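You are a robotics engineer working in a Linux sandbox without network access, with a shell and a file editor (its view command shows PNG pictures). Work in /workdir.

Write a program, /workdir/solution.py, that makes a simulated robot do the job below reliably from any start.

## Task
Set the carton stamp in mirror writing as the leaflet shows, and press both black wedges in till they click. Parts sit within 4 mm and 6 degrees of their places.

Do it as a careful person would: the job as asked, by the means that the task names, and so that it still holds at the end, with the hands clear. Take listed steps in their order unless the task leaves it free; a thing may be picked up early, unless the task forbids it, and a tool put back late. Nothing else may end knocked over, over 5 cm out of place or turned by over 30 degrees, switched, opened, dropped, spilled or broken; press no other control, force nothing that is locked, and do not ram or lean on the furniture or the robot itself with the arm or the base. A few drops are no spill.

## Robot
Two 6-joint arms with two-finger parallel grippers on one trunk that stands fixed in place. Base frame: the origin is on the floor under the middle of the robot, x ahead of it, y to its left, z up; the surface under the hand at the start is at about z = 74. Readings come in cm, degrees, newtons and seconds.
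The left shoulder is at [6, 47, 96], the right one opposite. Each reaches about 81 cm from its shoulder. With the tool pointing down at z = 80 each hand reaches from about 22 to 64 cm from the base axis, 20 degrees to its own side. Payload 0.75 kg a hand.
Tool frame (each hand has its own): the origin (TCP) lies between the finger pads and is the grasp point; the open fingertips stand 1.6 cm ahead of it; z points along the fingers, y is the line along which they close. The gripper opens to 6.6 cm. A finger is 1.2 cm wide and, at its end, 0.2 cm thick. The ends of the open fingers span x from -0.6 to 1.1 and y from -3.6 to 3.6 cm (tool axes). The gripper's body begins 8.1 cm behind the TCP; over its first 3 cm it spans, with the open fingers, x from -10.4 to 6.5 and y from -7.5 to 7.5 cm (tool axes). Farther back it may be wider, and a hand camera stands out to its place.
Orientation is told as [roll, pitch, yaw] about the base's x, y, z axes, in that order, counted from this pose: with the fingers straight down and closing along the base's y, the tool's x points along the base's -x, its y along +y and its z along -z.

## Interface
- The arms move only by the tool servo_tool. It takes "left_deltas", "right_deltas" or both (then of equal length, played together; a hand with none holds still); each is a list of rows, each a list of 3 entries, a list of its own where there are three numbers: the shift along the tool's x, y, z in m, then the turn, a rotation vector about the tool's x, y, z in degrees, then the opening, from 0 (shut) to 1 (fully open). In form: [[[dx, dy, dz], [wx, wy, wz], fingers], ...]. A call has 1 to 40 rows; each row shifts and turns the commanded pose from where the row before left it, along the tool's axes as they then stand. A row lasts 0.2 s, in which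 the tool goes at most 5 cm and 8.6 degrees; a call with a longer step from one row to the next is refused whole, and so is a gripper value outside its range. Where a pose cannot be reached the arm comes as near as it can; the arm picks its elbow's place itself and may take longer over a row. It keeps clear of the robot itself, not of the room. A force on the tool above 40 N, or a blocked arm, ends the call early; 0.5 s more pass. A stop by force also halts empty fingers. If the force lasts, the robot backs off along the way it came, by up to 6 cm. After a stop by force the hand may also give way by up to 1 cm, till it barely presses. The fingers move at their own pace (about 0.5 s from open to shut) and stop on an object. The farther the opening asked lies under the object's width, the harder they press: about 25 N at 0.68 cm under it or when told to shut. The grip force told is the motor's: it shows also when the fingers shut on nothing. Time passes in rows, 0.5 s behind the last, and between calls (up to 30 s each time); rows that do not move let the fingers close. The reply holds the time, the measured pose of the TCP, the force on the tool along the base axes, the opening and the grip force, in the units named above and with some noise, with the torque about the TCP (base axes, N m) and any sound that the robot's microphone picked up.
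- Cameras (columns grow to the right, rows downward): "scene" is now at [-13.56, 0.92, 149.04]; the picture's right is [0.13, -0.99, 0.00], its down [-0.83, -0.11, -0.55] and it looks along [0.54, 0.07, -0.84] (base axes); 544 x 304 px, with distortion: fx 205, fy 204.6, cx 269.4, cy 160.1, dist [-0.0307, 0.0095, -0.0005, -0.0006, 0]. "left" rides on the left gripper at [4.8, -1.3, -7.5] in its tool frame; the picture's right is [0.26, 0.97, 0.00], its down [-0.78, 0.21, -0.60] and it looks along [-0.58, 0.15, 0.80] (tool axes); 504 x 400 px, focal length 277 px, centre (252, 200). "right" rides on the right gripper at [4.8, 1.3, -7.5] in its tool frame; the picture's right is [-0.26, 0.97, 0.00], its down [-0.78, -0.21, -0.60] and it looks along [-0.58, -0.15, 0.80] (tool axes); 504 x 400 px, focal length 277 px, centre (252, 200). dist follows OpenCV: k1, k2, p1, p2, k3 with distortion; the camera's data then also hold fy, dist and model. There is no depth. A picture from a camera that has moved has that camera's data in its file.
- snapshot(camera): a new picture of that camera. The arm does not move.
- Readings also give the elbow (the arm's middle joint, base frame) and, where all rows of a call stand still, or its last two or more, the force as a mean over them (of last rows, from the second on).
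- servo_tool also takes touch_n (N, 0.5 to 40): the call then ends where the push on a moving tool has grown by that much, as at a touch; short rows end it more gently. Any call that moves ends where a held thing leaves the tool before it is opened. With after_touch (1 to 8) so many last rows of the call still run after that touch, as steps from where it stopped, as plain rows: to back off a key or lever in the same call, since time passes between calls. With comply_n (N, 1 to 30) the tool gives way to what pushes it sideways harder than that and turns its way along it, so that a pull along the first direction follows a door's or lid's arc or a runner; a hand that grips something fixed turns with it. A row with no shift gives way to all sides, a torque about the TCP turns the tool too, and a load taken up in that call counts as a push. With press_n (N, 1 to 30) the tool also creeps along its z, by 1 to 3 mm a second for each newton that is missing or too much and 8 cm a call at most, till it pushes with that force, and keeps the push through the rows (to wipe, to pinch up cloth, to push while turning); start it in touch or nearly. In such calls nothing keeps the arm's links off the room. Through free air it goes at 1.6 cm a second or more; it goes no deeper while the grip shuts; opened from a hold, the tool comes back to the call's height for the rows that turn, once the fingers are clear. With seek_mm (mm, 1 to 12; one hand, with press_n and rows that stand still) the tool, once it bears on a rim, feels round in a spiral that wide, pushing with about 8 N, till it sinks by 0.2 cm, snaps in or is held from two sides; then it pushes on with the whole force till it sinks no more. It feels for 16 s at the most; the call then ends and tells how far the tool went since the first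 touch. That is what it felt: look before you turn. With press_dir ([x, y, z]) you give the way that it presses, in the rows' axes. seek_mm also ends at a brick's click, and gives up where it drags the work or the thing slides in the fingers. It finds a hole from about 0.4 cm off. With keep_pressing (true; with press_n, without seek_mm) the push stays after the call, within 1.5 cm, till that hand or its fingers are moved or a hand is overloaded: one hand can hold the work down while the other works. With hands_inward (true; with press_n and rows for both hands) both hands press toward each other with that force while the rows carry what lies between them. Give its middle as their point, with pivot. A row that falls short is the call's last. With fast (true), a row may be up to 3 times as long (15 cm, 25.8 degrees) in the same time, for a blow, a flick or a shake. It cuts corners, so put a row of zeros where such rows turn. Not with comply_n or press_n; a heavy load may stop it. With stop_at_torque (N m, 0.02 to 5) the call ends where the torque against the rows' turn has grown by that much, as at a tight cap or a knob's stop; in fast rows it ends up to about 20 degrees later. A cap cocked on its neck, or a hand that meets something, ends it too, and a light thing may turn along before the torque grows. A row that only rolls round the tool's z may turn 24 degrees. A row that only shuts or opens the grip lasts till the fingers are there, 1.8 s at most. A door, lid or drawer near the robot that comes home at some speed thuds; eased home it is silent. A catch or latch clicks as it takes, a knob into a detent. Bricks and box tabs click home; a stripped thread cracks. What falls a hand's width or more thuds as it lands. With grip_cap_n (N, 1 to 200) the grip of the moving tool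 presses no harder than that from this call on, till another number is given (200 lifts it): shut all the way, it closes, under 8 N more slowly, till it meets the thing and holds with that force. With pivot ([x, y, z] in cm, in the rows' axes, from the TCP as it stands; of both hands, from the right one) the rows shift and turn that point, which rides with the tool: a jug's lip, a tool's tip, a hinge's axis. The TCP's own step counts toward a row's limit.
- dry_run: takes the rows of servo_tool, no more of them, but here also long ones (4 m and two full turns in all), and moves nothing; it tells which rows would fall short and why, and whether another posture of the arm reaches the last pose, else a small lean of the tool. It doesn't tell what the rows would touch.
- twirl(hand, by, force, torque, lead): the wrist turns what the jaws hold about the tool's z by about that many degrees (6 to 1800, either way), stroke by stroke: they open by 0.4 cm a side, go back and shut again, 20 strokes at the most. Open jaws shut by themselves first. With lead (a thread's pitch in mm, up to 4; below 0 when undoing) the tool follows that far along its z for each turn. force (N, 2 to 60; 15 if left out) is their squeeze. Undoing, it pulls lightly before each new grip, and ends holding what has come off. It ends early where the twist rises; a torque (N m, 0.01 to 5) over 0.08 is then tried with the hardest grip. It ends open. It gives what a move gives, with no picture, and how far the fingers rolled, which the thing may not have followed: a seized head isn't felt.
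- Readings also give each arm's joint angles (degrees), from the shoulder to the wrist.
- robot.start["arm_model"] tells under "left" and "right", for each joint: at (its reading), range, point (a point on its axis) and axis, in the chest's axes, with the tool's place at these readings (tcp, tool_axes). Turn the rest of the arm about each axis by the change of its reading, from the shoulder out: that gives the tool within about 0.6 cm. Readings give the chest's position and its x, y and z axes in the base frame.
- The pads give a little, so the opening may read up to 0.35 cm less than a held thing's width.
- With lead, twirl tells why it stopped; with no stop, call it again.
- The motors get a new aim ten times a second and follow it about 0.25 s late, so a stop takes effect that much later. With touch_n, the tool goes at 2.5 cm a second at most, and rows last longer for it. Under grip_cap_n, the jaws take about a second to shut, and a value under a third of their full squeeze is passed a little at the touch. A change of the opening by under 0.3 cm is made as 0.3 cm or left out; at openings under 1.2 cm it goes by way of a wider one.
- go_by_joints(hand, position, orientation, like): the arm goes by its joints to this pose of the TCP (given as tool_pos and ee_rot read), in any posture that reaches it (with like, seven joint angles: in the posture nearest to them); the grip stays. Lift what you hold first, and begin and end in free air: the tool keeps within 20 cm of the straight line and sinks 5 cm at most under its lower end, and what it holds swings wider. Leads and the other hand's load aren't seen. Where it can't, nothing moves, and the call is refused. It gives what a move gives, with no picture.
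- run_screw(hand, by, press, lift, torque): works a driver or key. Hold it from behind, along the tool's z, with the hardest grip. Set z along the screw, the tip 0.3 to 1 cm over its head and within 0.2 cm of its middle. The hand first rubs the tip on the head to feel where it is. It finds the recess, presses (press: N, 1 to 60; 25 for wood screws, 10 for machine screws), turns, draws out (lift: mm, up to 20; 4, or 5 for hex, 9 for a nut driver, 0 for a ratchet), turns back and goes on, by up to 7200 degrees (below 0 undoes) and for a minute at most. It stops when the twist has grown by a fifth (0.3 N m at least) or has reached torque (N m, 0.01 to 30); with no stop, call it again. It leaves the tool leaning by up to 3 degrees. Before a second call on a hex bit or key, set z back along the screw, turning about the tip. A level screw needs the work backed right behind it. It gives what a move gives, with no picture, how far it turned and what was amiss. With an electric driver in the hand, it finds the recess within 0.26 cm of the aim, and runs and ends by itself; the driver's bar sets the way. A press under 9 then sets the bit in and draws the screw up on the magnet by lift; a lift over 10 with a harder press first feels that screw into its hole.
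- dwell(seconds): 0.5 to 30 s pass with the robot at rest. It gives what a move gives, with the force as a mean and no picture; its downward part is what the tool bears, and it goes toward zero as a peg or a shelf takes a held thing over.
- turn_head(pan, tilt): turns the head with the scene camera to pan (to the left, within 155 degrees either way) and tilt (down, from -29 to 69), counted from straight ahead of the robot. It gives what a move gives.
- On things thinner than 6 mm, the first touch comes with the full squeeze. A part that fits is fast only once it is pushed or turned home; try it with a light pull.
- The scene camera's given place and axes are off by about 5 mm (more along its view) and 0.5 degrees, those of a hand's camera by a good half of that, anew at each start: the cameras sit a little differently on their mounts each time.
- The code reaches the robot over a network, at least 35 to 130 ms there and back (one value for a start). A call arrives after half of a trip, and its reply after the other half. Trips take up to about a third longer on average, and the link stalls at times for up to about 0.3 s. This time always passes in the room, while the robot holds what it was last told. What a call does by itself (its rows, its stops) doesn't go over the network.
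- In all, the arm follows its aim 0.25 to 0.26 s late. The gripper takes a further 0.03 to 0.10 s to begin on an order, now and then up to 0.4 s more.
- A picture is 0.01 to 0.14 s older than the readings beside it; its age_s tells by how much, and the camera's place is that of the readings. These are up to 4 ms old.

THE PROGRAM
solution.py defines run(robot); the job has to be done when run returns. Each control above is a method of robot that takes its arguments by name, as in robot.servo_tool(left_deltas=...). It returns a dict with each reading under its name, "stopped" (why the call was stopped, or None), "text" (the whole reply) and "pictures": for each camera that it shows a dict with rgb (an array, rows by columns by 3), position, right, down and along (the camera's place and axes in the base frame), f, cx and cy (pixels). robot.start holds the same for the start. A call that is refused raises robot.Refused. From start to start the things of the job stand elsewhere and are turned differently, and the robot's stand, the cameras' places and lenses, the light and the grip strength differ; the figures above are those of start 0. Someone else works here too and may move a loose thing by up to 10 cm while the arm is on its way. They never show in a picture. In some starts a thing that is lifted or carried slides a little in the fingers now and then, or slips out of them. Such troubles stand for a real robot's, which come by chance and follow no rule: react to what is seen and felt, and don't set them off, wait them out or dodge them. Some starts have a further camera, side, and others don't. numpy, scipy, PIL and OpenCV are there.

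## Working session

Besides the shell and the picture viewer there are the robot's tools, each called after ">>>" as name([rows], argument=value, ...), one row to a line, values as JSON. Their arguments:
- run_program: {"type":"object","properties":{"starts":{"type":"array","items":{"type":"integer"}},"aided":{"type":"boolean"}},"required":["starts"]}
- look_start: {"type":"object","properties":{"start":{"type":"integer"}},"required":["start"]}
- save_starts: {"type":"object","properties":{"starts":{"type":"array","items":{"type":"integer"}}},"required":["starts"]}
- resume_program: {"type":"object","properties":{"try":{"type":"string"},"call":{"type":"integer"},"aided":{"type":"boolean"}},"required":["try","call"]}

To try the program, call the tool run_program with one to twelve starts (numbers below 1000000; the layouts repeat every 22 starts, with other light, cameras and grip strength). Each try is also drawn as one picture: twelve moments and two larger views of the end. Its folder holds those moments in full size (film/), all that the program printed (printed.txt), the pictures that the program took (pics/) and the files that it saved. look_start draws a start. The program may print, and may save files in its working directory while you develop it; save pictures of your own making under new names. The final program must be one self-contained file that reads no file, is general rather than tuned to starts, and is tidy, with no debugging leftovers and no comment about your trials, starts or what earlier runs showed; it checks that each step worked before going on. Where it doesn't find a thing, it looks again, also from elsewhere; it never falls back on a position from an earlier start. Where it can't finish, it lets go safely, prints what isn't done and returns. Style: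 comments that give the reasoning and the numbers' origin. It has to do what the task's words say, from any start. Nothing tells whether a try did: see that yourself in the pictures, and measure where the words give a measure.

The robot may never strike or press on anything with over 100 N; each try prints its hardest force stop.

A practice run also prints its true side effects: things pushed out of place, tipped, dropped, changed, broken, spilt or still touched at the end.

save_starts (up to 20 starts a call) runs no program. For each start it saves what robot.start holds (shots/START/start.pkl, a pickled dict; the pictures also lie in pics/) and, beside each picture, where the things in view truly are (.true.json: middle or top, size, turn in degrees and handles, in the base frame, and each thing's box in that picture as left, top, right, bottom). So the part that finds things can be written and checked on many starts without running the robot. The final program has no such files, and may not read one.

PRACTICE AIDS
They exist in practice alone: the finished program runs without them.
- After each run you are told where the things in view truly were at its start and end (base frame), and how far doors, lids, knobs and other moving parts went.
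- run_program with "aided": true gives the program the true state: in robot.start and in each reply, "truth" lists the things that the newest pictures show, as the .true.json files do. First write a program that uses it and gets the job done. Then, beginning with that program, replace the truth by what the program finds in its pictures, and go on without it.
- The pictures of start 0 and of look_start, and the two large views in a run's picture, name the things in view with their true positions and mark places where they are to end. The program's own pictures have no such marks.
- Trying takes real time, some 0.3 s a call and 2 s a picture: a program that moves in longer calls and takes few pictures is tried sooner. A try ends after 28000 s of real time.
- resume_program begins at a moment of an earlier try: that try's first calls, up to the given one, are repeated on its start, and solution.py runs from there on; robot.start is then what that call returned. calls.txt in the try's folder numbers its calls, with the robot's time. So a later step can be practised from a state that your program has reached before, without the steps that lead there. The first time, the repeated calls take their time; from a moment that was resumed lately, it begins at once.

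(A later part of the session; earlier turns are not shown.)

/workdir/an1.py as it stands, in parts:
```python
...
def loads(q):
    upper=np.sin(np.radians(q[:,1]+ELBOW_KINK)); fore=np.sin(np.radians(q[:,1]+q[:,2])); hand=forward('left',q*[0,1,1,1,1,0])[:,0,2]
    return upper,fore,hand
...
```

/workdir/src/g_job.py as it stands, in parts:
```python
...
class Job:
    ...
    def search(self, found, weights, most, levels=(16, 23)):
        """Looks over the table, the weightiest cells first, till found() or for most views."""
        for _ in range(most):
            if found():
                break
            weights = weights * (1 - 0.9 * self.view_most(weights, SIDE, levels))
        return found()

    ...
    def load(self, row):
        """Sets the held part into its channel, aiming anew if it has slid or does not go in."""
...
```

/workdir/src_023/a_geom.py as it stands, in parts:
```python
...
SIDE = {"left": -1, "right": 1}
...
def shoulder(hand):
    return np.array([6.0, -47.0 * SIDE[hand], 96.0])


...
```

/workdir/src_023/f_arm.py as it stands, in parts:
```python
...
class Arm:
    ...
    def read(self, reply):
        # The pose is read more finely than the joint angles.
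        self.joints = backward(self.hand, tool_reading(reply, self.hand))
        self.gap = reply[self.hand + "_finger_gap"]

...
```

>>> run_program(starts=[16,35,1000,1001,1002,1003,1004,1005,1007,1008,1009,1015], aided=true)

```text
start 16: the program ran to its end; ended at 805 s after 407 calls; force stops 0; side effects: none; picture: runs/024_start16/film.png
truly, at the start (base frame, cm): letter f block middle [44.2, 42.9, 75.2], turned 29.0 degrees; letter r block middle [53.1, 21.0, 75.2], turned -178.0 degrees; letter a block middle [49.6, -31.4, 75.2], turned -130.0 degrees; letter g block middle [67.1, -14.2, 75.2], turned 33.0 degrees; letter i block middle [69.4, 24.1, 75.2], turned -93.0 degrees; letter l block middle [63.6, 21.4, 75.2], turned -105.0 degrees; letter e block middle [37.1, 9.9, 75.2], turned 70.0 degrees; arrow block middle [43.1, 6.5, 75.2], turned -91.0 degrees; letter g block middle [45.6, 29.8, 75.2], turned -10.0 degrees; letter l block middle [28.2, 24.4, 75.2], turned 144.0 degrees; letter a block middle [50.6, -24.7, 75.2], turned 87.0 degrees; letter s block middle [63.9, 38.1, 75.2], turned 51.0 degrees; letter s block middle [45.2, -18.3, 75.2], turned 138.0 degrees; goblet block middle [73.8, -27.0, 75.2], turned 178.0 degrees; locking wedge middle [40.6, -10.2, 75.1], turned -131.0 degrees; locking wedge middle [62.0, -20.5, 75.1], turned -94.0 degrees
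truly, at the end (base frame, cm): letter f block middle [57.3, -8.8, 76.6], turned -90.0 degrees; letter r block middle [57.3, -6.2, 76.6], turned -90.0 degrees; letter a block middle [57.3, -3.2, 76.6], turned -90.0 degrees; letter g block middle [50.7, -6.7, 76.6], turned -90.0 degrees; letter i block middle [57.3, 2.1, 76.6], turned -90.0 degrees; letter l block middle [50.7, -4.1, 76.6], turned -90.0 degrees; letter e block middle [57.3, 6.3, 76.6], turned -90.0 degrees; arrow block middle [50.7, -9.1, 76.6], turned -90.0 degrees; letter g block middle [57.3, -0.1, 76.6], turned -90.0 degrees; letter l block middle [57.3, 3.9, 76.6], turned -90.0 degrees; letter a block middle [50.7, -1.4, 76.6], turned -90.0 degrees; letter s block middle [50.7, 1.6, 76.6], turned 90.0 degrees; letter s block middle [50.7, 4.3, 76.6], turned -90.0 degrees; goblet block middle [50.7, 6.6, 76.6], turned -90.0 degrees; locking wedge middle [57.3, 8.9, 77.0], turned 90.0 degrees; locking wedge middle [50.7, 8.9, 77.0], turned 91.0 degrees
faults 0 []
calls 407 looks 96 t 805.0 cpu 50 MB 273

start 35: the program ran to its end; ended at 823 s after 403 calls; force stops 0; side effects: none; picture: runs/024_start35/film.png
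truly, at the start (base frame, cm): letter f block middle [51.0, 25.5, 75.2], turned -123.0 degrees; letter r block middle [31.3, 9.8, 75.2], turned 150.0 degrees; letter a block middle [35.1, -15.2, 75.2], turned -36.0 degrees; letter g block middle [29.3, -22.5, 75.2], turned -122.0 degrees; letter i block middle [40.0, 18.2, 75.2], turned 97.0 degrees; letter l block middle [48.7, 33.0, 75.2], turned -97.0 degrees; letter e block middle [46.2, -29.0, 75.2], turned 8.0 degrees; arrow block middle [23.3, 8.8, 75.2], turned 30.0 degrees; letter g block middle [40.0, 2.4, 75.2], turned -86.0 degrees; letter l block middle [58.4, 23.3, 75.2], turned -19.0 degrees; letter a block middle [67.2, 8.4, 75.2], turned -116.0 degrees; letter s block middle [66.5, 17.6, 75.2], turned 125.0 degrees; letter s block middle [63.5, -30.4, 75.2], turned -56.0 degrees; goblet block middle [55.0, -25.5, 75.2], turned 88.0 degrees; locking wedge middle [61.9, -17.3, 75.1], turned -53.0 degrees; locking wedge middle [45.9, -16.3, 75.1], turned -21.0 degrees
truly, at the end (base frame, cm): letter f block middle [57.3, -8.8, 76.6], turned -90.0 degrees; letter r block middle [57.3, -6.2, 76.6], turned -90.0 degrees; letter a block middle [57.3, -3.2, 76.6], turned -90.0 degrees; letter g block middle [50.7, -6.7, 76.6], turned -90.0 degrees; letter i block middle [57.3, 2.1, 76.6], turned 90.0 degrees; letter l block middle [57.3, 3.9, 76.6], turned -90.0 degrees; letter e block middle [57.3, 6.3, 76.6], turned -90.0 degrees; arrow block middle [50.7, -9.1, 76.6], turned -90.0 degrees; letter g block middle [57.3, -0.1, 76.6], turned -90.0 degrees; letter l block middle [50.7, -4.1, 76.6], turned -90.0 degrees; letter a block middle [50.7, -1.4, 76.6], turned -90.0 degrees; letter s block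 middle [50.7, 4.3, 76.6], turned -90.0 degrees; letter s block middle [50.7, 1.6, 76.6], turned -90.0 degrees; goblet block middle [50.7, 6.6, 76.6], turned -90.0 degrees; locking wedge middle [50.7, 8.9, 77.0], turned 90.0 degrees; locking wedge middle [57.3, 8.9, 77.0], turned -90.0 degrees
faults 0 []
calls 403 looks 92 t 823.4 cpu 47 MB 272

start 1000: the program ran to its end; ended at 941 s after 452 calls; force stops 0; side effects: none; picture: runs/024_start1000/film.png
truly, at the start (base frame, cm): letter f block middle [46.3, 26.8, 75.2], turned -149.0 degrees; letter r block middle [44.3, 12.3, 75.2], turned 63.0 degrees; letter a block middle [42.7, -21.3, 75.2], turned 7.0 degrees; letter g block middle [58.7, -32.1, 75.2], turned 163.0 degrees; letter i block middle [41.4, -9.6, 75.2], turned 154.0 degrees; letter l block middle [65.6, -12.9, 75.2], turned -115.0 degrees; letter e block middle [63.8, -22.2, 75.2], turned 104.0 degrees; arrow block middle [37.7, 16.4, 75.2], turned -167.0 degrees; letter g block middle [65.9, 11.7, 75.2], turned -133.0 degrees; letter l block middle [51.9, 30.4, 75.2], turned 2.0 degrees; letter a block middle [74.5, -23.6, 75.2], turned 36.0 degrees; letter s block middle [38.1, 34.5, 75.2], turned 133.0 degrees; letter s block middle [35.9, -29.5, 75.2], turned -106.0 degrees; goblet block middle [26.7, -27.6, 75.2], turned -127.0 degrees; locking wedge middle [55.0, -21.6, 75.1], turned -126.0 degrees; locking wedge middle [43.7, -27.9, 75.1], turned 113.0 degrees
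truly, at the end (base frame, cm): letter f block middle [57.3, -13.8, 76.6], turned -90.0 degrees; letter r block middle [57.3, -11.2, 76.6], turned -90.0 degrees; letter a block middle [57.3, -8.2, 76.6], turned -90.0 degrees; letter g block middle [50.7, -11.7, 76.6], turned -90.0 degrees; letter i block middle [57.3, -2.9, 76.6], turned 90.0 degrees; letter l block middle [50.7, -9.1, 76.6], turned -90.0 degrees; letter e block middle [57.3, 1.3, 76.6], turned -90.0 degrees; arrow block middle [50.7, -14.1, 76.6], turned -90.0 degrees; letter g block middle [57.3, -5.1, 76.6], turned -90.0 degrees; letter l block middle [57.3, -1.1, 76.6], turned -90.0 degrees; letter a block middle [50.7, -6.4, 76.6], turned -90.0 degrees; letter s block middle [50.7, -3.4, 76.6], turned -90.0 degrees; letter s block middle [50.7, -0.7, 76.6], turned 90.0 degrees; goblet block middle [50.7, 1.6, 76.6], turned -90.0 degrees; locking wedge middle [50.7, 3.9, 77.0], turned 90.0 degrees; locking wedge middle [57.3, 3.9, 77.0], turned -91.0 degrees
faults 0 []
calls 452 looks 100 t 941.3 cpu 52 MB 273

start 1001: the program ran to its end; ended at 520 s after 226 calls; force stops 0; side effects: none; picture: runs/024_start1001/film.png
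truly, at the start (base frame, cm): letter f block middle [30.1, 24.6, 75.2], turned -75.0 degrees; letter r block middle [62.9, 28.0, 75.2], turned 69.0 degrees; letter a block middle [60.7, -29.4, 75.2], turned 101.0 degrees; letter g block middle [45.4, -28.0, 75.2], turned -53.0 degrees; letter i block middle [66.5, 8.9, 75.2], turned 7.0 degrees; letter l block middle [43.5, 26.0, 75.2], turned 51.0 degrees; letter e block middle [42.2, -2.7, 75.2], turned -121.0 degrees; arrow block middle [67.0, -14.4, 75.2], turned -167.0 degrees; letter g block middle [55.1, 16.0, 75.2], turned -147.0 degrees; letter l block middle [53.0, 26.5, 75.2], turned -12.0 degrees; letter a block middle [33.8, -5.1, 75.2], turned -119.0 degrees; letter s block middle [48.2, 33.8, 75.2], turned -66.0 degrees; letter s block middle [43.8, -18.2, 75.2], turned -9.0 degrees; goblet block middle [66.4, -23.7, 75.2], turned 92.0 degrees; locking wedge middle [41.4, -42.1, 75.1], turned 33.0 degrees; locking wedge middle [35.2, 6.1, 75.1], turned -71.0 degrees
truly, at the end (base frame, cm): letter f block middle [57.3, -13.8, 76.6], turned -90.0 degrees; letter r block middle [57.3, -11.2, 76.6], turned -90.0 degrees; letter a block middle [60.7, -29.4, 75.2], turned 101.0 degrees; letter g block middle [45.4, -28.0, 75.2], turned -53.0 degrees; letter i block middle [57.3, -2.9, 76.6], turned 90.0 degrees; letter l block middle [43.5, 26.0, 75.2], turned 51.0 degrees; letter e block middle [57.3, 1.3, 76.6], turned -90.0 degrees; arrow block middle [67.0, -5.4, 75.2], turned -170.0 degrees; letter g block middle [57.3, -5.1, 76.6], turned -90.0 degrees; letter l block middle [57.3, -1.1, 76.6], turned -90.0 degrees; letter a block middle [57.3, -8.2, 76.6], turned -90.0 degrees; letter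 s block middle [48.2, 33.8, 75.2], turned -66.0 degrees; letter s block middle [43.8, -18.2, 75.2], turned -9.0 degrees; goblet block middle [66.4, -23.7, 75.2], turned 92.0 degrees; locking wedge middle [41.4, -42.1, 75.1], turned 33.0 degrees; locking wedge middle [57.3, 3.9, 77.0], turned 90.0 degrees
Stopped: the 'arrow' lies where no hand can take it
faults 8 ["the 'arrow' of the near row is not set", "the 'G' of the near row is not set"]
calls 226 looks 56 t 519.7 cpu 88 MB 443

start 1002: the program ran to its end; ended at 797 s after 399 calls; force stops 0; side effects: none; picture: runs/024_start1002/film.png
truly, at the start (base frame, cm): letter f block middle [57.2, 36.0, 75.2], turned 88.0 degrees; letter r block middle [43.0, 21.0, 75.2], turned -92.0 degrees; letter a block middle [36.3, -25.9, 75.2], turned -120.0 degrees; letter g block middle [47.1, -41.2, 75.2], turned 39.0 degrees; letter i block middle [50.7, 25.5, 75.2], turned -150.0 degrees; letter l block middle [57.3, 27.1, 75.2], turned -73.0 degrees; letter e block middle [39.8, -18.9, 75.2], turned 160.0 degrees; arrow block middle [38.9, 3.3, 75.2], turned -132.0 degrees; letter g block middle [43.9, 38.9, 75.2], turned 141.0 degrees; letter l block middle [34.8, 20.1, 75.2], turned -152.0 degrees; letter a block middle [41.6, -4.1, 75.2], turned 56.0 degrees; letter s block middle [35.8, 9.8, 75.2], turned 88.0 degrees; letter s block middle [56.1, -34.8, 75.2], turned 70.0 degrees; goblet block middle [55.6, -22.4, 75.2], turned 151.0 degrees; locking wedge middle [37.7, -10.4, 75.1], turned 94.0 degrees; locking wedge middle [67.0, 16.1, 75.1], turned -2.0 degrees
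truly, at the end (base frame, cm): letter f block middle [57.3, -3.8, 76.6], turned -90.0 degrees; letter r block middle [57.3, -1.2, 76.6], turned -90.0 degrees; letter a block middle [57.3, 1.8, 76.6], turned -90.0 degrees; letter g block middle [50.7, -1.7, 76.6], turned -90.0 degrees; letter i block middle [57.3, 7.1, 76.6], turned -90.0 degrees; letter l block middle [57.3, 8.9, 76.6], turned -90.0 degrees; letter e block middle [57.3, 11.4, 76.6], turned -89.0 degrees; arrow block middle [50.7, -4.1, 76.6], turned -90.0 degrees; letter g block middle [57.3, 4.9, 76.6], turned -90.0 degrees; letter l block middle [50.7, 0.9, 76.6], turned -90.0 degrees; letter a block middle [50.7, 3.6, 76.6], turned -90.0 degrees; letter s block middle [50.7, 6.6, 76.6], turned -90.0 degrees; letter s block middle [50.7, 9.3, 76.6], turned -90.0 degrees; goblet block middle [50.7, 11.7, 76.6], turned -89.0 degrees; locking wedge middle [50.7, 13.9, 77.0], turned 89.0 degrees; locking wedge middle [57.3, 13.9, 77.0], turned 90.0 degrees
faults 0 []
calls 399 looks 94 t 797.0 cpu 47 MB 273

start 1003: the program ran to its end; ended at 862 s after 421 calls; force stops 0; side effects: none; picture: runs/024_start1003/film.png
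truly, at the start (base frame, cm): letter f block middle [51.0, 25.5, 75.2], turned -123.0 degrees; letter r block middle [31.3, 9.8, 75.2], turned 150.0 degrees; letter a block middle [35.1, -15.2, 75.2], turned -36.0 degrees; letter g block middle [29.3, -22.5, 75.2], turned -122.0 degrees; letter i block middle [40.0, 18.2, 75.2], turned 97.0 degrees; letter l block middle [48.7, 33.0, 75.2], turned -97.0 degrees; letter e block middle [46.2, -29.0, 75.2], turned 8.0 degrees; arrow block middle [23.3, 8.8, 75.2], turned 30.0 degrees; letter g block middle [40.0, 2.4, 75.2], turned -86.0 degrees; letter l block middle [58.4, 23.3, 75.2], turned -19.0 degrees; letter a block middle [67.2, 8.4, 75.2], turned -116.0 degrees; letter s block middle [66.5, 17.6, 75.2], turned 125.0 degrees; letter s block middle [63.5, -30.4, 75.2], turned -56.0 degrees; goblet block middle [55.0, -25.5, 75.2], turned 88.0 degrees; locking wedge middle [61.9, -17.3, 75.1], turned -53.0 degrees; locking wedge middle [45.9, -16.3, 75.1], turned -21.0 degrees
truly, at the end (base frame, cm): letter f block middle [57.3, -8.8, 76.6], turned -90.0 degrees; letter r block middle [57.3, -6.2, 76.6], turned -90.0 degrees; letter a block middle [57.3, -3.2, 76.6], turned -90.0 degrees; letter g block middle [50.7, -6.7, 76.6], turned -90.0 degrees; letter i block middle [57.3, 2.1, 76.6], turned 90.0 degrees; letter l block middle [57.3, 3.9, 76.6], turned -90.0 degrees; letter e block middle [57.3, 6.3, 76.6], turned -90.0 degrees; arrow block middle [50.7, -9.1, 76.6], turned -90.0 degrees; letter g block middle [57.3, -0.1, 76.6], turned -90.0 degrees; letter l block middle [50.7, -4.1, 76.6], turned -90.0 degrees; letter a block middle [50.7, -1.4, 76.6], turned -90.0 degrees; letter s block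 middle [50.7, 4.3, 76.6], turned 90.0 degrees; letter s block middle [50.7, 1.6, 76.6], turned -90.0 degrees; goblet block middle [50.7, 6.6, 76.6], turned -90.0 degrees; locking wedge middle [50.7, 8.9, 77.0], turned 90.0 degrees; locking wedge middle [57.3, 8.9, 77.0], turned -90.0 degrees
faults 0 []
calls 421 looks 96 t 861.5 cpu 49 MB 272

start 1004: the program ran to its end; ended at 922 s after 447 calls; force stops 0; side effects: none; picture: runs/024_start1004/film.png
truly, at the start (base frame, cm): letter f block middle [46.4, 35.6, 75.2], turned -127.0 degrees; letter r block middle [59.1, 21.1, 75.2], turned -94.0 degrees; letter a block middle [29.9, -27.0, 75.2], turned -125.0 degrees; letter g block middle [39.1, -27.4, 75.2], turned -66.0 degrees; letter i block middle [70.3, 28.7, 75.2], turned 94.0 degrees; letter l block middle [37.3, 11.5, 75.2], turned 42.0 degrees; letter e block middle [45.0, -40.1, 75.2], turned 44.0 degrees; arrow block middle [34.1, -5.7, 75.2], turned 60.0 degrees; letter g block middle [53.1, 14.0, 75.2], turned -153.0 degrees; letter l block middle [39.7, 32.0, 75.2], turned -1.0 degrees; letter a block middle [43.2, 0.0, 75.2], turned 6.0 degrees; letter s block middle [65.8, 23.0, 75.2], turned 8.0 degrees; letter s block middle [68.2, -16.1, 75.2], turned -135.0 degrees; goblet block middle [37.5, -48.8, 75.2], turned 10.0 degrees; locking wedge middle [54.7, -35.0, 75.1], turned 141.0 degrees; locking wedge middle [58.9, -43.3, 75.1], turned -100.0 degrees
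truly, at the end (base frame, cm): letter f block middle [57.3, -13.8, 76.6], turned -90.0 degrees; letter r block middle [57.3, -11.2, 76.6], turned -90.0 degrees; letter a block middle [50.7, -6.4, 76.6], turned -90.0 degrees; letter g block middle [50.7, -11.7, 76.6], turned -90.0 degrees; letter i block middle [57.3, -2.9, 76.6], turned 90.0 degrees; letter l block middle [50.7, -9.1, 76.6], turned -90.0 degrees; letter e block middle [57.3, 1.4, 76.6], turned -91.0 degrees; arrow block middle [50.7, -14.1, 76.6], turned -90.0 degrees; letter g block middle [57.3, -5.1, 76.6], turned -90.0 degrees; letter l block middle [57.3, -1.1, 76.6], turned -90.0 degrees; letter a block middle [57.3, -8.2, 76.6], turned -90.0 degrees; letter s block middle [50.7, -3.4, 76.6], turned 90.0 degrees; letter s block middle [50.7, -0.7, 76.6], turned 90.0 degrees; goblet block middle [50.7, 1.6, 76.6], turned -90.0 degrees; locking wedge middle [57.3, 3.9, 77.0], turned 90.0 degrees; locking wedge middle [50.7, 3.9, 77.0], turned 90.0 degrees
faults 0 []
calls 447 looks 107 t 922.5 cpu 53 MB 272

start 1005: the program ran to its end; ended at 966 s after 470 calls; force stops 0; side effects: none; picture: runs/024_start1005/film.png
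truly, at the start (base frame, cm): letter f block middle [54.1, 27.7, 75.2], turned 30.0 degrees; letter r block middle [38.7, 9.9, 75.2], turned 179.0 degrees; letter a block middle [64.0, -38.4, 75.2], turned -162.0 degrees; letter g block middle [42.0, -29.8, 75.2], turned 0.0 degrees; letter i block middle [67.1, 7.5, 75.2], turned 72.0 degrees; letter l block middle [40.9, 1.8, 75.2], turned -1.0 degrees; letter e block middle [32.8, -38.4, 75.2], turned -80.0 degrees; arrow block middle [46.0, 12.1, 75.2], turned 80.0 degrees; letter g block middle [38.6, -16.8, 75.2], turned -120.0 degrees; letter l block middle [53.7, 18.3, 75.2], turned 93.0 degrees; letter a block middle [51.1, -45.4, 75.2], turned -45.0 degrees; letter s block middle [68.4, -10.5, 75.2], turned -135.0 degrees; letter s block middle [44.2, -23.5, 75.2], turned -78.0 degrees; goblet block middle [67.8, -17.9, 75.2], turned -36.0 degrees; locking wedge middle [59.8, -24.6, 75.1], turned -50.0 degrees; locking wedge middle [32.1, -2.7, 75.1], turned 83.0 degrees
truly, at the end (base frame, cm): letter f block middle [57.3, -13.8, 76.6], turned -90.0 degrees; letter r block middle [57.3, -11.2, 76.6], turned -90.0 degrees; letter a block middle [50.7, -6.4, 76.6], turned -90.0 degrees; letter g block middle [50.7, -11.7, 76.6], turned -90.0 degrees; letter i block middle [57.3, -2.9, 76.6], turned -90.0 degrees; letter l block middle [57.3, -1.1, 76.6], turned -90.0 degrees; letter e block middle [57.3, 1.3, 76.6], turned -90.0 degrees; arrow block middle [50.7, -14.1, 76.6], turned -90.0 degrees; letter g block middle [57.3, -5.1, 76.6], turned -90.0 degrees; letter l block middle [50.7, -9.1, 76.6], turned -90.0 degrees; letter a block middle [57.3, -8.2, 76.6], turned -90.0 degrees; letter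 s block middle [50.7, -0.7, 76.6], turned 90.0 degrees; letter s block middle [50.7, -3.4, 76.6], turned 90.0 degrees; goblet block middle [50.7, 1.6, 76.6], turned -90.0 degrees; locking wedge middle [50.7, 3.9, 77.0], turned 90.0 degrees; locking wedge middle [57.3, 3.9, 77.0], turned 90.0 degrees
faults 0 []
calls 470 looks 102 t 966.2 cpu 55 MB 273

start 1007: the program ran to its end; ended at 882 s after 421 calls; force stops 0; side effects: none; picture: runs/024_start1007/film.png
truly, at the start (base frame, cm): letter f block middle [54.9, 27.7, 75.2], turned 180.0 degrees; letter r block middle [44.2, 13.0, 75.2], turned -149.0 degrees; letter a block middle [24.5, -29.3, 75.2], turned -17.0 degrees; letter g block middle [41.9, -19.9, 75.2], turned 127.0 degrees; letter i block middle [36.4, 14.8, 75.2], turned -34.0 degrees; letter l block middle [56.9, 11.7, 75.2], turned -13.0 degrees; letter e block middle [51.9, -22.0, 75.2], turned 169.0 degrees; arrow block middle [56.8, 42.8, 75.2], turned 70.0 degrees; letter g block middle [60.9, 23.2, 75.2], turned 164.0 degrees; letter l block middle [38.7, -3.2, 75.2], turned 21.0 degrees; letter a block middle [75.5, -24.5, 75.2], turned -178.0 degrees; letter s block middle [47.1, 23.2, 75.2], turned -69.0 degrees; letter s block middle [62.6, -31.9, 75.2], turned 15.0 degrees; goblet block middle [53.2, -29.1, 75.2], turned -168.0 degrees; locking wedge middle [42.4, -34.5, 75.1], turned 72.0 degrees; locking wedge middle [41.0, 5.9, 75.1], turned -71.0 degrees
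truly, at the end (base frame, cm): letter f block middle [57.3, -13.8, 76.6], turned -89.0 degrees; letter r block middle [57.3, -11.2, 76.6], turned -89.0 degrees; letter a block middle [57.3, -8.2, 76.6], turned -89.0 degrees; letter g block middle [57.3, -5.1, 76.6], turned -89.0 degrees; letter i block middle [57.3, -2.9, 76.6], turned 91.0 degrees; letter l block middle [50.7, -9.1, 76.6], turned -90.0 degrees; letter e block middle [57.3, 1.4, 76.6], turned -89.0 degrees; arrow block middle [50.7, -14.1, 76.6], turned -90.0 degrees; letter g block middle [50.7, -11.7, 76.6], turned -90.0 degrees; letter l block middle [57.3, -1.1, 76.6], turned -89.0 degrees; letter a block middle [50.7, -6.4, 76.6], turned -90.0 degrees; letter s block middle [50.7, -3.4, 76.6], turned 90.0 degrees; letter s block middle [50.7, -0.7, 76.6], turned 90.0 degrees; goblet block middle [50.7, 1.6, 76.6], turned -90.0 degrees; locking wedge middle [50.7, 3.9, 77.0], turned 91.0 degrees; locking wedge middle [57.3, 3.9, 77.0], turned 90.0 degrees
faults 0 []
calls 421 looks 96 t 881.9 cpu 48 MB 272

start 1008: the program ran to its end; ended at 887 s after 439 calls; force stops 0; side effects: none; picture: runs/024_start1008/film.png
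truly, at the start (base frame, cm): letter f block middle [55.7, 11.7, 75.2], turned 157.0 degrees; letter r block middle [35.9, 24.7, 75.2], turned 178.0 degrees; letter a block middle [35.6, -23.7, 75.2], turned 103.0 degrees; letter g block middle [46.2, -42.6, 75.2], turned -111.0 degrees; letter i block middle [62.2, 26.2, 75.2], turned 5.0 degrees; letter l block middle [38.5, -1.7, 75.2], turned 2.0 degrees; letter e block middle [67.8, -16.3, 75.2], turned 148.0 degrees; arrow block middle [37.4, 17.3, 75.2], turned 150.0 degrees; letter g block middle [38.0, -17.1, 75.2], turned 16.0 degrees; letter l block middle [44.4, 25.0, 75.2], turned -4.0 degrees; letter a block middle [44.6, -27.4, 75.2], turned -155.0 degrees; letter s block middle [39.6, 41.0, 75.2], turned 93.0 degrees; letter s block middle [42.0, -35.3, 75.2], turned 163.0 degrees; goblet block middle [60.5, -23.8, 75.2], turned 174.0 degrees; locking wedge middle [63.9, -43.8, 75.1], turned 45.0 degrees; locking wedge middle [53.1, -34.8, 75.1], turned -59.0 degrees
truly, at the end (base frame, cm): letter f block middle [57.3, -13.8, 76.6], turned -90.0 degrees; letter r block middle [57.3, -11.2, 76.6], turned -90.0 degrees; letter a block middle [57.3, -8.2, 76.6], turned -90.0 degrees; letter g block middle [50.7, -11.7, 76.6], turned -90.0 degrees; letter i block middle [57.3, -2.9, 76.6], turned 90.0 degrees; letter l block middle [50.7, -9.1, 76.6], turned -90.0 degrees; letter e block middle [57.3, 1.3, 76.6], turned -90.0 degrees; arrow block middle [50.7, -14.1, 76.6], turned -90.0 degrees; letter g block middle [57.3, -5.1, 76.6], turned -90.0 degrees; letter l block middle [57.3, -1.1, 76.6], turned -90.0 degrees; letter a block middle [50.7, -6.4, 76.6], turned -90.0 degrees; letter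 s block middle [50.7, -3.4, 76.6], turned -90.0 degrees; letter s block middle [50.7, -0.7, 76.6], turned -90.0 degrees; goblet block middle [50.7, 1.6, 76.6], turned -90.0 degrees; locking wedge middle [57.3, 3.9, 77.0], turned -90.0 degrees; locking wedge middle [50.7, 3.9, 77.0], turned 90.0 degrees
faults 0 []
calls 439 looks 101 t 887.0 cpu 49 MB 273

start 1009: the program ran to its end; ended at 846 s after 424 calls; force stops 0; side effects: none; picture: runs/024_start1009/film.png
truly, at the start (base frame, cm): letter f block middle [50.9, 35.4, 75.2], turned -153.0 degrees; letter r block middle [38.6, 9.2, 75.2], turned 174.0 degrees; letter a block middle [41.3, -30.2, 75.2], turned -54.0 degrees; letter g block middle [29.9, -18.5, 75.2], turned -2.0 degrees; letter i block middle [63.6, 17.0, 75.2], turned -78.0 degrees; letter l block middle [44.6, 34.7, 75.2], turned 16.0 degrees; letter e block middle [63.3, -35.1, 75.2], turned -125.0 degrees; arrow block middle [66.5, -16.5, 75.2], turned -98.0 degrees; letter g block middle [49.6, 10.5, 75.2], turned -23.0 degrees; letter l block middle [57.4, 18.4, 75.2], turned 121.0 degrees; letter a block middle [52.9, -28.8, 75.2], turned -27.0 degrees; letter s block middle [49.8, 20.8, 75.2], turned -45.0 degrees; letter s block middle [48.2, -43.1, 75.2], turned -19.0 degrees; goblet block middle [40.5, -9.2, 75.2], turned -43.0 degrees; locking wedge middle [49.4, -21.6, 75.1], turned 19.0 degrees; locking wedge middle [40.4, -45.1, 75.1], turned -42.0 degrees
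truly, at the end (base frame, cm): letter f block middle [57.3, -13.8, 76.6], turned -90.0 degrees; letter r block middle [57.3, -11.2, 76.6], turned -90.0 degrees; letter a block middle [57.3, -8.2, 76.6], turned -90.0 degrees; letter g block middle [57.3, -5.1, 76.6], turned -90.0 degrees; letter i block middle [57.3, -2.9, 76.6], turned -90.0 degrees; letter l block middle [57.3, -1.1, 76.6], turned -90.0 degrees; letter e block middle [57.3, 1.3, 76.6], turned -90.0 degrees; arrow block middle [50.7, -14.1, 76.6], turned -90.0 degrees; letter g block middle [50.7, -11.7, 76.6], turned -90.0 degrees; letter l block middle [50.7, -9.1, 76.6], turned -90.0 degrees; letter a block middle [50.7, -6.4, 76.6], turned -90.0 degrees; letter s block middle [50.7, -3.4, 76.6], turned -90.0 degrees; letter s block middle [50.7, -0.7, 76.6], turned 90.0 degrees; goblet block middle [50.7, 1.6, 76.6], turned -90.0 degrees; locking wedge middle [50.7, 3.9, 77.0], turned 90.0 degrees; locking wedge middle [57.3, 3.9, 77.0], turned 90.0 degrees
faults 0 []
calls 424 looks 94 t 846.0 cpu 49 MB 273

start 1015: the program ran to its end; ended at 853 s after 427 calls; force stops 0; side effects: none; picture: runs/024_start1015/film.png
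truly, at the start (base frame, cm): letter f block middle [26.3, 12.0, 75.2], turned 112.0 degrees; letter r block middle [55.2, 33.5, 75.2], turned 106.0 degrees; letter a block middle [48.5, -22.5, 75.2], turned -81.0 degrees; letter g block middle [41.4, -34.9, 75.2], turned 16.0 degrees; letter i block middle [59.7, 19.3, 75.2], turned 101.0 degrees; letter l block middle [37.0, -9.6, 75.2], turned 96.0 degrees; letter e block middle [37.2, -1.9, 75.2], turned 119.0 degrees; arrow block middle [35.3, 21.4, 75.2], turned -9.0 degrees; letter g block middle [54.3, 14.4, 75.2], turned -63.0 degrees; letter l block middle [36.4, 10.6, 75.2], turned -57.0 degrees; letter a block middle [58.7, -36.0, 75.2], turned -120.0 degrees; letter s block middle [45.4, 18.1, 75.2], turned -6.0 degrees; letter s block middle [61.0, -29.7, 75.2], turned -71.0 degrees; goblet block middle [29.7, 2.1, 75.2], turned 138.0 degrees; locking wedge middle [39.5, -44.3, 75.1], turned 98.0 degrees; locking wedge middle [67.1, -16.3, 75.1], turned 113.0 degrees
truly, at the end (base frame, cm): letter f block middle [57.3, -13.8, 76.6], turned -90.0 degrees; letter r block middle [57.3, -11.2, 76.6], turned -90.0 degrees; letter a block middle [57.3, -8.2, 76.6], turned -90.0 degrees; letter g block middle [50.7, -11.7, 76.6], turned -90.0 degrees; letter i block middle [57.3, -2.9, 76.6], turned 90.0 degrees; letter l block middle [50.7, -9.1, 76.6], turned -90.0 degrees; letter e block middle [57.3, 1.3, 76.6], turned -90.0 degrees; arrow block middle [50.7, -14.1, 76.6], turned -90.0 degrees; letter g block middle [57.3, -5.1, 76.6], turned -90.0 degrees; letter l block middle [57.3, -1.1, 76.6], turned -90.0 degrees; letter a block middle [50.7, -6.4, 76.6], turned -90.0 degrees; letter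 s block middle [50.7, -3.4, 76.6], turned -90.0 degrees; letter s block middle [50.7, -0.7, 76.6], turned -90.0 degrees; goblet block middle [50.7, 1.6, 76.6], turned -90.0 degrees; locking wedge middle [57.3, 3.9, 77.0], turned -90.0 degrees; locking wedge middle [50.7, 3.9, 77.0], turned -90.0 degrees
faults 0 []
calls 427 looks 94 t 852.6 cpu 49 MB 333
```

```bash
cd /workdir && python lg.py 024_start1001 195 230; cat x_rake.py; tail -n 22 src/e_plan.py; for d in $(ls runs | grep ^024); do echo == $d; python lg.py $d | cut -c1-170 | head -20; done
```

```text
195 look l we L E / 197 WEDGE_HOME 0 / 199 look l L E we / 200 grip 0.0 / 204 TEXT heard: snap / 208 look l F R A G I L S we G / 208 PICK arrow [ 67.3 -14.7 75.2] right w4.0 sk0 cost 2.0 q[ 33. 63. 50. -22. 34. -148.] goal [39. 7. 75.2] / 211 FORGET arrow [ 67.28 -14.7 75.24] / 211 look r F R ar / 211 pick -> False / 211 RESCUE arrow [67.1 -5.9 75.2] sure 0.0 / 211 INSPECT arrow [67.1 -5.9 75.2] sure 0.0 / 213 look r R A G I ar / 213 RESCUE arrow [67.1 -5.9 75.2] sure 0.0 / 213 INSPECT arrow [67.1 -5.9 75.2] sure 0.0 / 215 look r L E we ar / 215 RESCUE arrow [67. -5.8 75.2] sure 0.0 / 215 INSPECT arrow [67. -5.8 75.2] sure 0.0 / 217 look r A G I L ar / 217 RESCUE arrow [67. -5.9 75.2] sure 0.0 / 219 look r R A G I L ar / 219 RESCUE arrow [67. -5.9 75.2] sure 0.0 / 219 INSPECT arrow [67. -5.9 75.2] sure 0.0 / 221 look r L E we ar / 221 RESCUE arrow [67.1 -5.7 75.2] sure 0.0 / 223 look r A G I L ar / 223 RESCUE arrow [67.1 -5.8 75.2] sure 0.0 / 223 STUCK the 'arrow' lies where no hand can take it / 225 look r F R A G L E we S ar
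Thing.awkward=None
def dev_main(job):
    job.__dict__.pop('awkward',None)
    for _ in range(3):
        job.attempt(job.advance,0)
        say([ (t['name'],t['centre'],t['yaw'],t['tilt']) for t in REC.truth if ' s ' in t['name']])
    cost = askew / 7 + slant(tools) + 20 * (0.5 - margin).clip(0) + 2 * (0.9 - margin).clip(0)
    good = (margin > 0.15) & (askew < 32)
    if near is not None:
        distance, angle = apart(near, tools)
        cost, good = cost + angle / 15, good & (distance < 3) & (angle < 25)
    heights, total = Heights(world, [part]), np.full((2, len(tools)), np.inf)
    for (k, room), axis in itertools.product(enumerate((1.6, 0.9)), (X, Y, Z)):
        chosen = good & (closing[:, axis] > 0)
        total[k, chosen] = (cost[chosen] + 2 * k
                            + rate(world, hand, tools[chosen], heights, 2 * half[axis] + room))
    if not np.isfinite(total.min()):
        return None
    k, best = np.unravel_index(np.argmin(total), total.shape)
    grip = inverse(part.pose) @ tools[best]
    normal = closing[best] * np.sign(grip[:3, Y])
    square = Rotation.align_vectors([normal], [grip[:3, Y]])[0].as_rotvec(degrees=True)
    return Move(total.min(), part, hand, grip, nudge(np.r_[0, 0, 0, square]) @ grip,
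                closing[best] @ part.shape.size, (1.6, 0.9)[k], None)


def cheapest(moves):
    return min(filter(None, moves), key=lambda move: move.cost, default=None)
== 024_start1000
024_start1000 loads 2222222322222222
6 ORIENT [0.22 2. ] <survey > +23 +28
69 lower 4 [ 0.06 -0.06 -0. ] <load R>
116 lower 4 [-0.09 -0.33 0.11] <load G>
280 askew L sk30
409 lower 4 [-0.03 -0.22 -0.02] <load goblet>
== 024_start1001
024_start1001 loads 22222222
3 ORIENT [ 0.19 -0.67] <survey > +6
3 off chase[-1. -1.9 0. ] arrow[-1.1 -2. 0. ] S[-1.2 -1.9 0. ] G[-0.6 -1.8 0. ] 1.6s <survey >
10 FORGET G [54.49 14.17 75.25] <survey >
91 lower 4 [-0.02 -0.05 -0. ] <load A>
113 lower 6 [-0.04 -0.04 -0.04] <load G>
120 askew I sk30
184 FORGET G [ 45.58 -28.49 75.25] <pick wedge>
211 FORGET arrow [ 67.28 -14.7 75.24] <pick arrow>
211 RESCUE arrow [67.1 -5.9 75.2] sure 0.0 <pick arrow>
213 RESCUE arrow [67.1 -5.9 75.2] sure 0.0 <inspect arrow> +215 +217 +219 +221 +223
223 STUCK the 'arrow' lies where no hand can take it <inspect arrow>
== 024_start1002
024_start1002 loads 2222222222222222
6 ORIENT [-1.79 -0.02] <survey > +14
22 UPSET something is in the way <pick F>
25 UPSET out of reach <pick F>
198 FORGET arrow [39.28 3.25 75.25] <pick arrow>
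== 024_start1003
024_start1003 loads 2222222222222222
3 ORIENT [ 0.25 -0.51] <survey > +6 +25
85 lower 4 [-0.01 -0.21 0.11] <load A>
137 lower 4 [-0.02 -0.09 0.04] <load L>
== 024_start1004
024_start1004 loads 2222222222222223
6 ORIENT [-0.14 2.53] <survey >
310 lower 5 [-0.09 -0.07 0.02] <load A>
360 FORGET S [36. 10. 75.25] <pick S>
== 024_start1005
024_start1005 loads 2222222322222222
3 ORIENT [-0.08 -1. ] <survey > +6
3 off S[-1.3 -1.9 0. ] 2.9s <survey >
370 askew S sk3
394 lower 5 [-0.09 -0.18 -0.01] <load S>
454 lower 4 [-0.06 0.06 -0.12] <load wedge>
== 024_start1007
024_start1007 loads 2222222222222222
6 ORIENT [ 2.74 -0.77] <survey >
29 off F*[ 1. 0.4 -0.1] <load F>
42 off R*[ 1. 0.4 -0.1] <load R> +46
72 off A*[ 1. 0.4 -0. ] <load A> +75 +300
101 off G*[ 1. 0.4 -0.1] <load G> +104 +238 +241
117 off I*[ 1. 0.4 -0.1] <load I> +120
145 off L*[ 1. 0.4 -0.1] <load L> +148 +264 +267
173 off E*[ 1. 0.4 -0. ] <load E> +176
189 off wedge*[ 1. 0.4 -0.2] <load wedge> +192
214 lower 4 [-0.14 -0.26 0.3 ] <load arrow>
273 askew A sk3
278 askew A sk2
317 off S*[ 1. 0.3 -0.1] <load S> +346
374 off goblet*[ 1. 0.4 -0.1] <load goblet>
== 024_start1008
024_start1008 loads 2322222223222222
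6 ORIENT [1.15 1.2 ] <survey > +25
173 FORGET E [40. 8. 75.25] <pick E>
== 024_start1009
024_start1009 loads 2222222222222222
6 ORIENT [-0.36 0.4 ] <survey >
235 lower 4 [-0.04 -0.15 0.06] <load arrow>
== 024_start1015
024_start1015 loads 22222222222222222
3 ORIENT [-0.12 0.54] <survey > +6
139 lower 4 [0.03 0.04 0.18] <load E>
345 askew wedge sk10
379 RESCUE wedge [51. 3.8 76.9] sure 0.0 <wedge_home wedge>
412 lower 4 [-0.03 0. -0.2 ] <load wedge>
== 024_start16
024_start16 loads 2222222222322223
3 ORIENT [-0.42 2.29] <survey > +6
96 UPSET the jaws have not met the part as planned <pick G>
99 FORGET G [45.52 30.16 75.25] <pick G>
259 lower 4 [-0.13 -0.26 0.39] <load L>
== 024_start35
024_start35 loads 2222222222222222
6 ORIENT [0.01 3.7 ] <survey >
256 askew A sk2
```

View /workdir/runs/024_start1001/film.png

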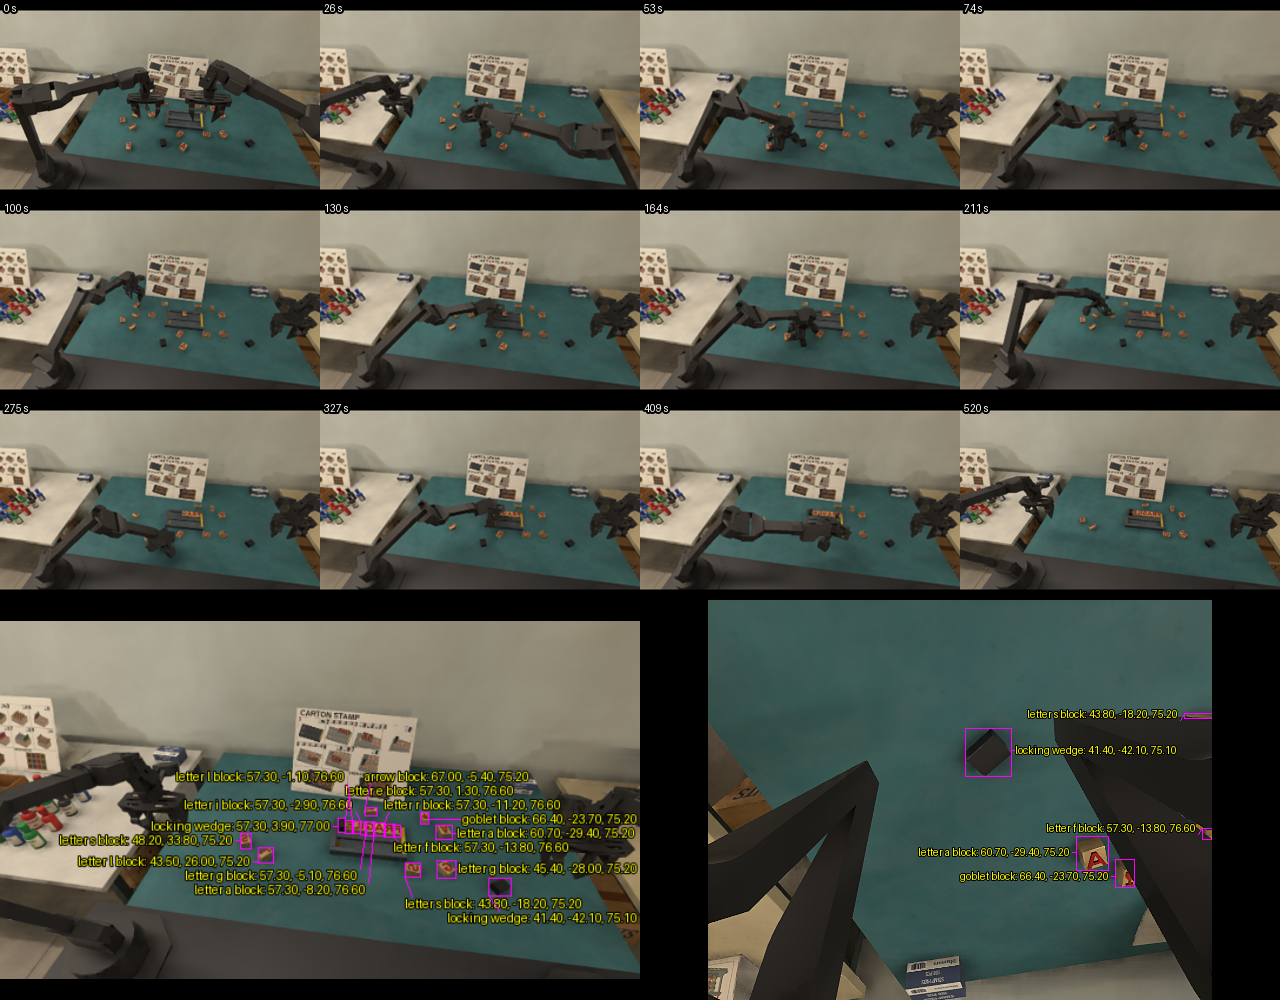

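```bash
cd /workdir && cat > t14.py <<'EOF'
exec(open('/workdir/ol.py').read())
import re
for d in sorted(glob.glob('runs/0[12]*')):
    try: L=pickle.loads(zlib.decompress(open(d+'/log.pkl','rb').read()))
    except Exception as e: continue
    if not any(k in d for k in ('014','016','023','024')): continue
    lines=L.get('lines',[])
    for i,l in enumerate(lines):
        m=re.search(r'FORGET (\w+) \[(.*)\]',l)
        if m and int(l.split()[0])>25:
            p=np.array(m[2].split(),float)
            for l2 in lines[i:]:
                m2=re.search(r'(PICK|RESCUE) '+m[1]+r' \[(.*?)\]',l2)
                if m2:
                    q=np.array(m2[2].split(),float)
                    if 2<np.linalg.norm(q-p)<13: print(d[5:],l.split()[0],m[1],p[:2],q[:2],'%.1f'%np.linalg.norm(q-p), 'from shoulder %.1f'%min(np.linalg.norm((q-shoulder(h))[:2]) for h in SIDE))
                    break
EOF
python t14.py; python - <<'EOF'
import pickle
S=pickle.load(open('/workdir/shots/0/start.pkl','rb'))
print([ (j['range']) for j in S['arm_model']['left']['joints']] if 'joints' in S['arm_model']['left'] else S['arm_model']['left'])
EOF
python lg.py 024_start1002 14 40; python lg.py 024_start1015 340 420
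```

```text
014_start1 246 E [ 64.23 -20.86] [ 58.1 -26.4] 8.3 from shoulder 56.0
014_start1 305 wedge [39.59  6.37] [34.4  5.6] 5.3 from shoulder 50.2
014_start1 311 wedge [39.74  6.06] [34.5  5.6] 5.3 from shoulder 50.3
014_start1 319 wedge [40.12  6.21] [34.4  5.6] 5.8 from shoulder 50.2
014_start1 325 wedge [39.77  6.24] [34.4  5.6] 5.5 from shoulder 50.2
014_start1 337 wedge [40.06  5.96] [34.3  5.5] 5.8 from shoulder 50.2
014_start10 90 G [65.99 13.99] [66.5 11.6] 2.4 from shoulder 70.1
014_start10 161 wedge [ 55.36 -25.05] [ 44.1 -28. ] 11.6 from shoulder 42.6
014_start15 705 A [36. 10.] [40.9 17. ] 8.5 from shoulder 46.0
014_start17 43 R [46.84 12.44] [44.1 12.2] 2.8 from shoulder 51.6
016_start17 127 I [36.96 15.03] [28.7 15.9] 8.3 from shoulder 38.5
016_start8 106 L [49.94 32.46] [43.7 30.1] 6.7 from shoulder 41.3
023_start16 27 S [ 45.5  -20.43] [ 46.5 -15.2] 5.3 from shoulder 51.5
023_start16 30 A [ 51.83 -21.37] [ 50.6 -25.3] 4.1 from shoulder 49.6
023_start16 35 G [45.73 33.28] [45.3 30.4] 2.9 from shoulder 42.7
023_start16 54 wedge [ 62.88 -17.1 ] [ 61.9 -20.6] 3.6 from shoulder 61.8
023_start16 58 I [70.05 28.98] [69.3 24.3] 4.7 from shoulder 67.2
023_start16 58 R [53.86 24.93] [53.2 20.9] 4.1 from shoulder 53.9
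023_start16 66 S [62.25 39.88] [64.  38.1] 2.5 from shoulder 58.7
023_start16 86 A [ 50.63 -25.33] [ 49.4 -31.8] 6.6 from shoulder 46.0
023_start35 32 E [ 44.65 -27.4 ] [ 45.2 -29.7] 2.4 from shoulder 42.8
023_start38 205 G [ 66.85 -14.39] [ 59.2 -18. ] 8.5 from shoulder 60.6
023_start40 98 G [ 38.16 -16.85] [ 31.8 -24.5] 9.9 from shoulder 34.2
023_start41 150 E [ 63.14 -35.29] [ 57.5 -38.3] 6.4 from shoulder 52.2
024_start1001 211 arrow [ 67.28 -14.7 ] [67.1 -5.9] 8.8 from shoulder 73.6
024_start1002 198 arrow [39.28  3.25] [44.4  8.1] 7.1 from shoulder 54.7
024_start1004 360 S [36. 10.] [31.9  2. ] 9.0 from shoulder 51.9
024_start1008 173 E [40.  8.] [43.3 14.9] 7.6 from shoulder 49.2
024_start16 99 G [45.52 30.16] [48.4 39.2] 9.5 from shoulder 43.1
{'at': [52.74, 21.0, 0.0, 72.38, 0.01, 87.38, 52.68], 'range': [[-175.0, 175.0], [-104.0, 70.0], [0.0, 0.0], [2.0, 178.0], [-175.0, 175.0], [-105.0, 126.0], [-175.0, 175.0]], 'point': [[6.0, 47.0, -4.8], [6.0, 47.0, 0.0], [6.0, 47.0, 0.0], [15.87, 34.02, 25.87], [27.96, 18.13, 24.69], [34.01, 10.18, 24.1], [33.92, 10.29, 13.63]], 'axis': [[0.0, 0.0, -1.0], [0.7959, 0.6055, 0.0], [0.0, 0.0, 0.0], [0.7959, 0.6055, 0.0], [-0.6044, 0.7945, 0.059], [0.7959, 0.6055, -0.0001], [0.0081, -0.0105, 0.9999]], 'slides': [False, False, False, False, False, False, False], 'tcp': [33.85, 10.39, 4.13], 'tool_axes': [[-1.0, 0.0002, 0.0073], [0.0003, 0.9999, 0.0105], [-0.0073, 0.0105, -0.9999]]}
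14 ORIENT [-0.53 -0.49] / 14 look r E A we ar / 16 look r go G / 19 look l we G F / 19 PICK F [58.2 35.8 75.2] left w2.4 sk0 cost 2.0 q[10. 67. 35. 5. 96. 12.] goal None / 21 look l L F / 21 TAKE F [58.5 35.5 75.2] left w2.4 sk0 cost 2.0 q[10. 69. 32. 4. 98. 13.] goal None / 22 UPSET something is in the way / 22 RECOVER / 23 PICK F [58.5 35.5 75.2] left w2.4 sk0 cost 2.4 q[10. 69. 32. 4. 98. 13.] goal None / 25 look l L F / 25 TAKE F [58.8 35.4 75.2] left w2.4 sk0 cost 2.4 q[ 10. 71. 28. 4. 100. 13.] goal None / 25 UPSET out of reach / 25 RECOVER / 26 PICK F [58.8 35.4 75.2] left w4.0 sk0 cost 2.6 q[ 22. 61. 52. -26. 83. -57.] goal [31. 2. 75.2] / 28 look l L F / 28 TAKE F [58.2 35.7 75.2] left w4.0 sk0 cost 2.6 q[ 22. 59. 55. -26. 81. -56.] goal [31. 2. 75.2] / 30 grip 3.88 / 31 SET_DOWN / 33 look l F ar / 36 PICK F [31. 2. 75.2] left w2.4 sk0 cost 0.8 q[ 52. 36. 103. 52. 26. 105.] goal None / 38 look l F / 38 TAKE F [31.1 2. 75.3] left w2.4 sk0 cost 0.8 q[ 52. 36. 103. 52. 26. 106.] goal None / 40 grip 2.28
341 BLOCK_HOME 1 / 345 look l F R A G I L A S S go / 345 PICK wedge [ 67.5 -16.4 75.1] right w3.2 sk10 cost 4.3 q[ 30. 61. 54. -18. 32. -153.] goal [36. 10. 75.1] / 348 look r F we / 348 TAKE wedge [ 67.2 -16.2 75.1] right w3.2 sk10 cost 4.3 q[ 30. 61. 54. -19. 32. -151.] goal [36. 10. 75.1] / 350 grip 3.1 / 351 SET_DOWN / 353 look r we / 356 PICK wedge [36. 10. 75.1] left w4.0 sk0 cost 1.6 q[ 69. 40. 110. -78. 47. 138.] goal None / 359 look l we we / 359 TAKE wedge [36.4 10.4 75.1] left w4.0 sk0 cost 1.6 q[ 68. 40. 108. -75. 48. 137.] goal None / 361 grip 3.88 / 362 LOAD 1 / 364 look l we E we S / 366 lower 2 [-0.03 0.05 -0.26] / 367 look l E we S go / 369 WEDGE_HOME 1 / 371 look l I L E we S go we / 372 grip 0.0 / 379 RESCUE wedge [51. 3.8 76.9] sure 0.0 / 381 look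 l E we S go we / 381 TAKE wedge [50.9 4. 77. ] left w4.0 sk2 cost 0.8 q[ 33. 54. 61. 41. 53. 102.] goal None / 383 grip 3.88 / 384 PUT_ASIDE / 384 SET_DOWN / 386 look l we / 389 INSPECT wedge [36. 10. 75.6] sure 0.0 / 391 look l G we A S go we / 391 PICK wedge [35.9 9.7 75.6] left w4.0 sk0 cost 3.8 q[ 30. 50. 84. 57. 70. -133.] goal [36. 10. 75.1] / 393 look l we / 393 TAKE wedge [35.8 9.5 75.6] left w4.0 sk0 cost 3.8 q[ 31. 50. 85. 57. 70. -132.] goal [36. 10. 75.1] / 395 grip 3.88 / 396 SET_DOWN / 398 look l we / 401 PICK wedge [36. 10. 75.1] left w4.0 sk0 cost 1.6 q[ 30. 51. 83. 56. 72. -133.] goal None / 403 look l we / 403 TAKE wedge [36. 9.6 75.1] left w4.0 sk0 cost 1.6 q[ 30. 51. 82. 56. 71. -132.] goal None / 405 grip 3.88 / 406 LOAD 1 / 408 look l we L E we S S / 411 trim 2 [-0.06 0.03 -0.02] / 412 lower 4 [-0.03 0. -0.2 ] / 413 look l E we S go / 415 WEDGE_HOME 1 / 417 look l I L E we S go we / 418 grip 0.0
```

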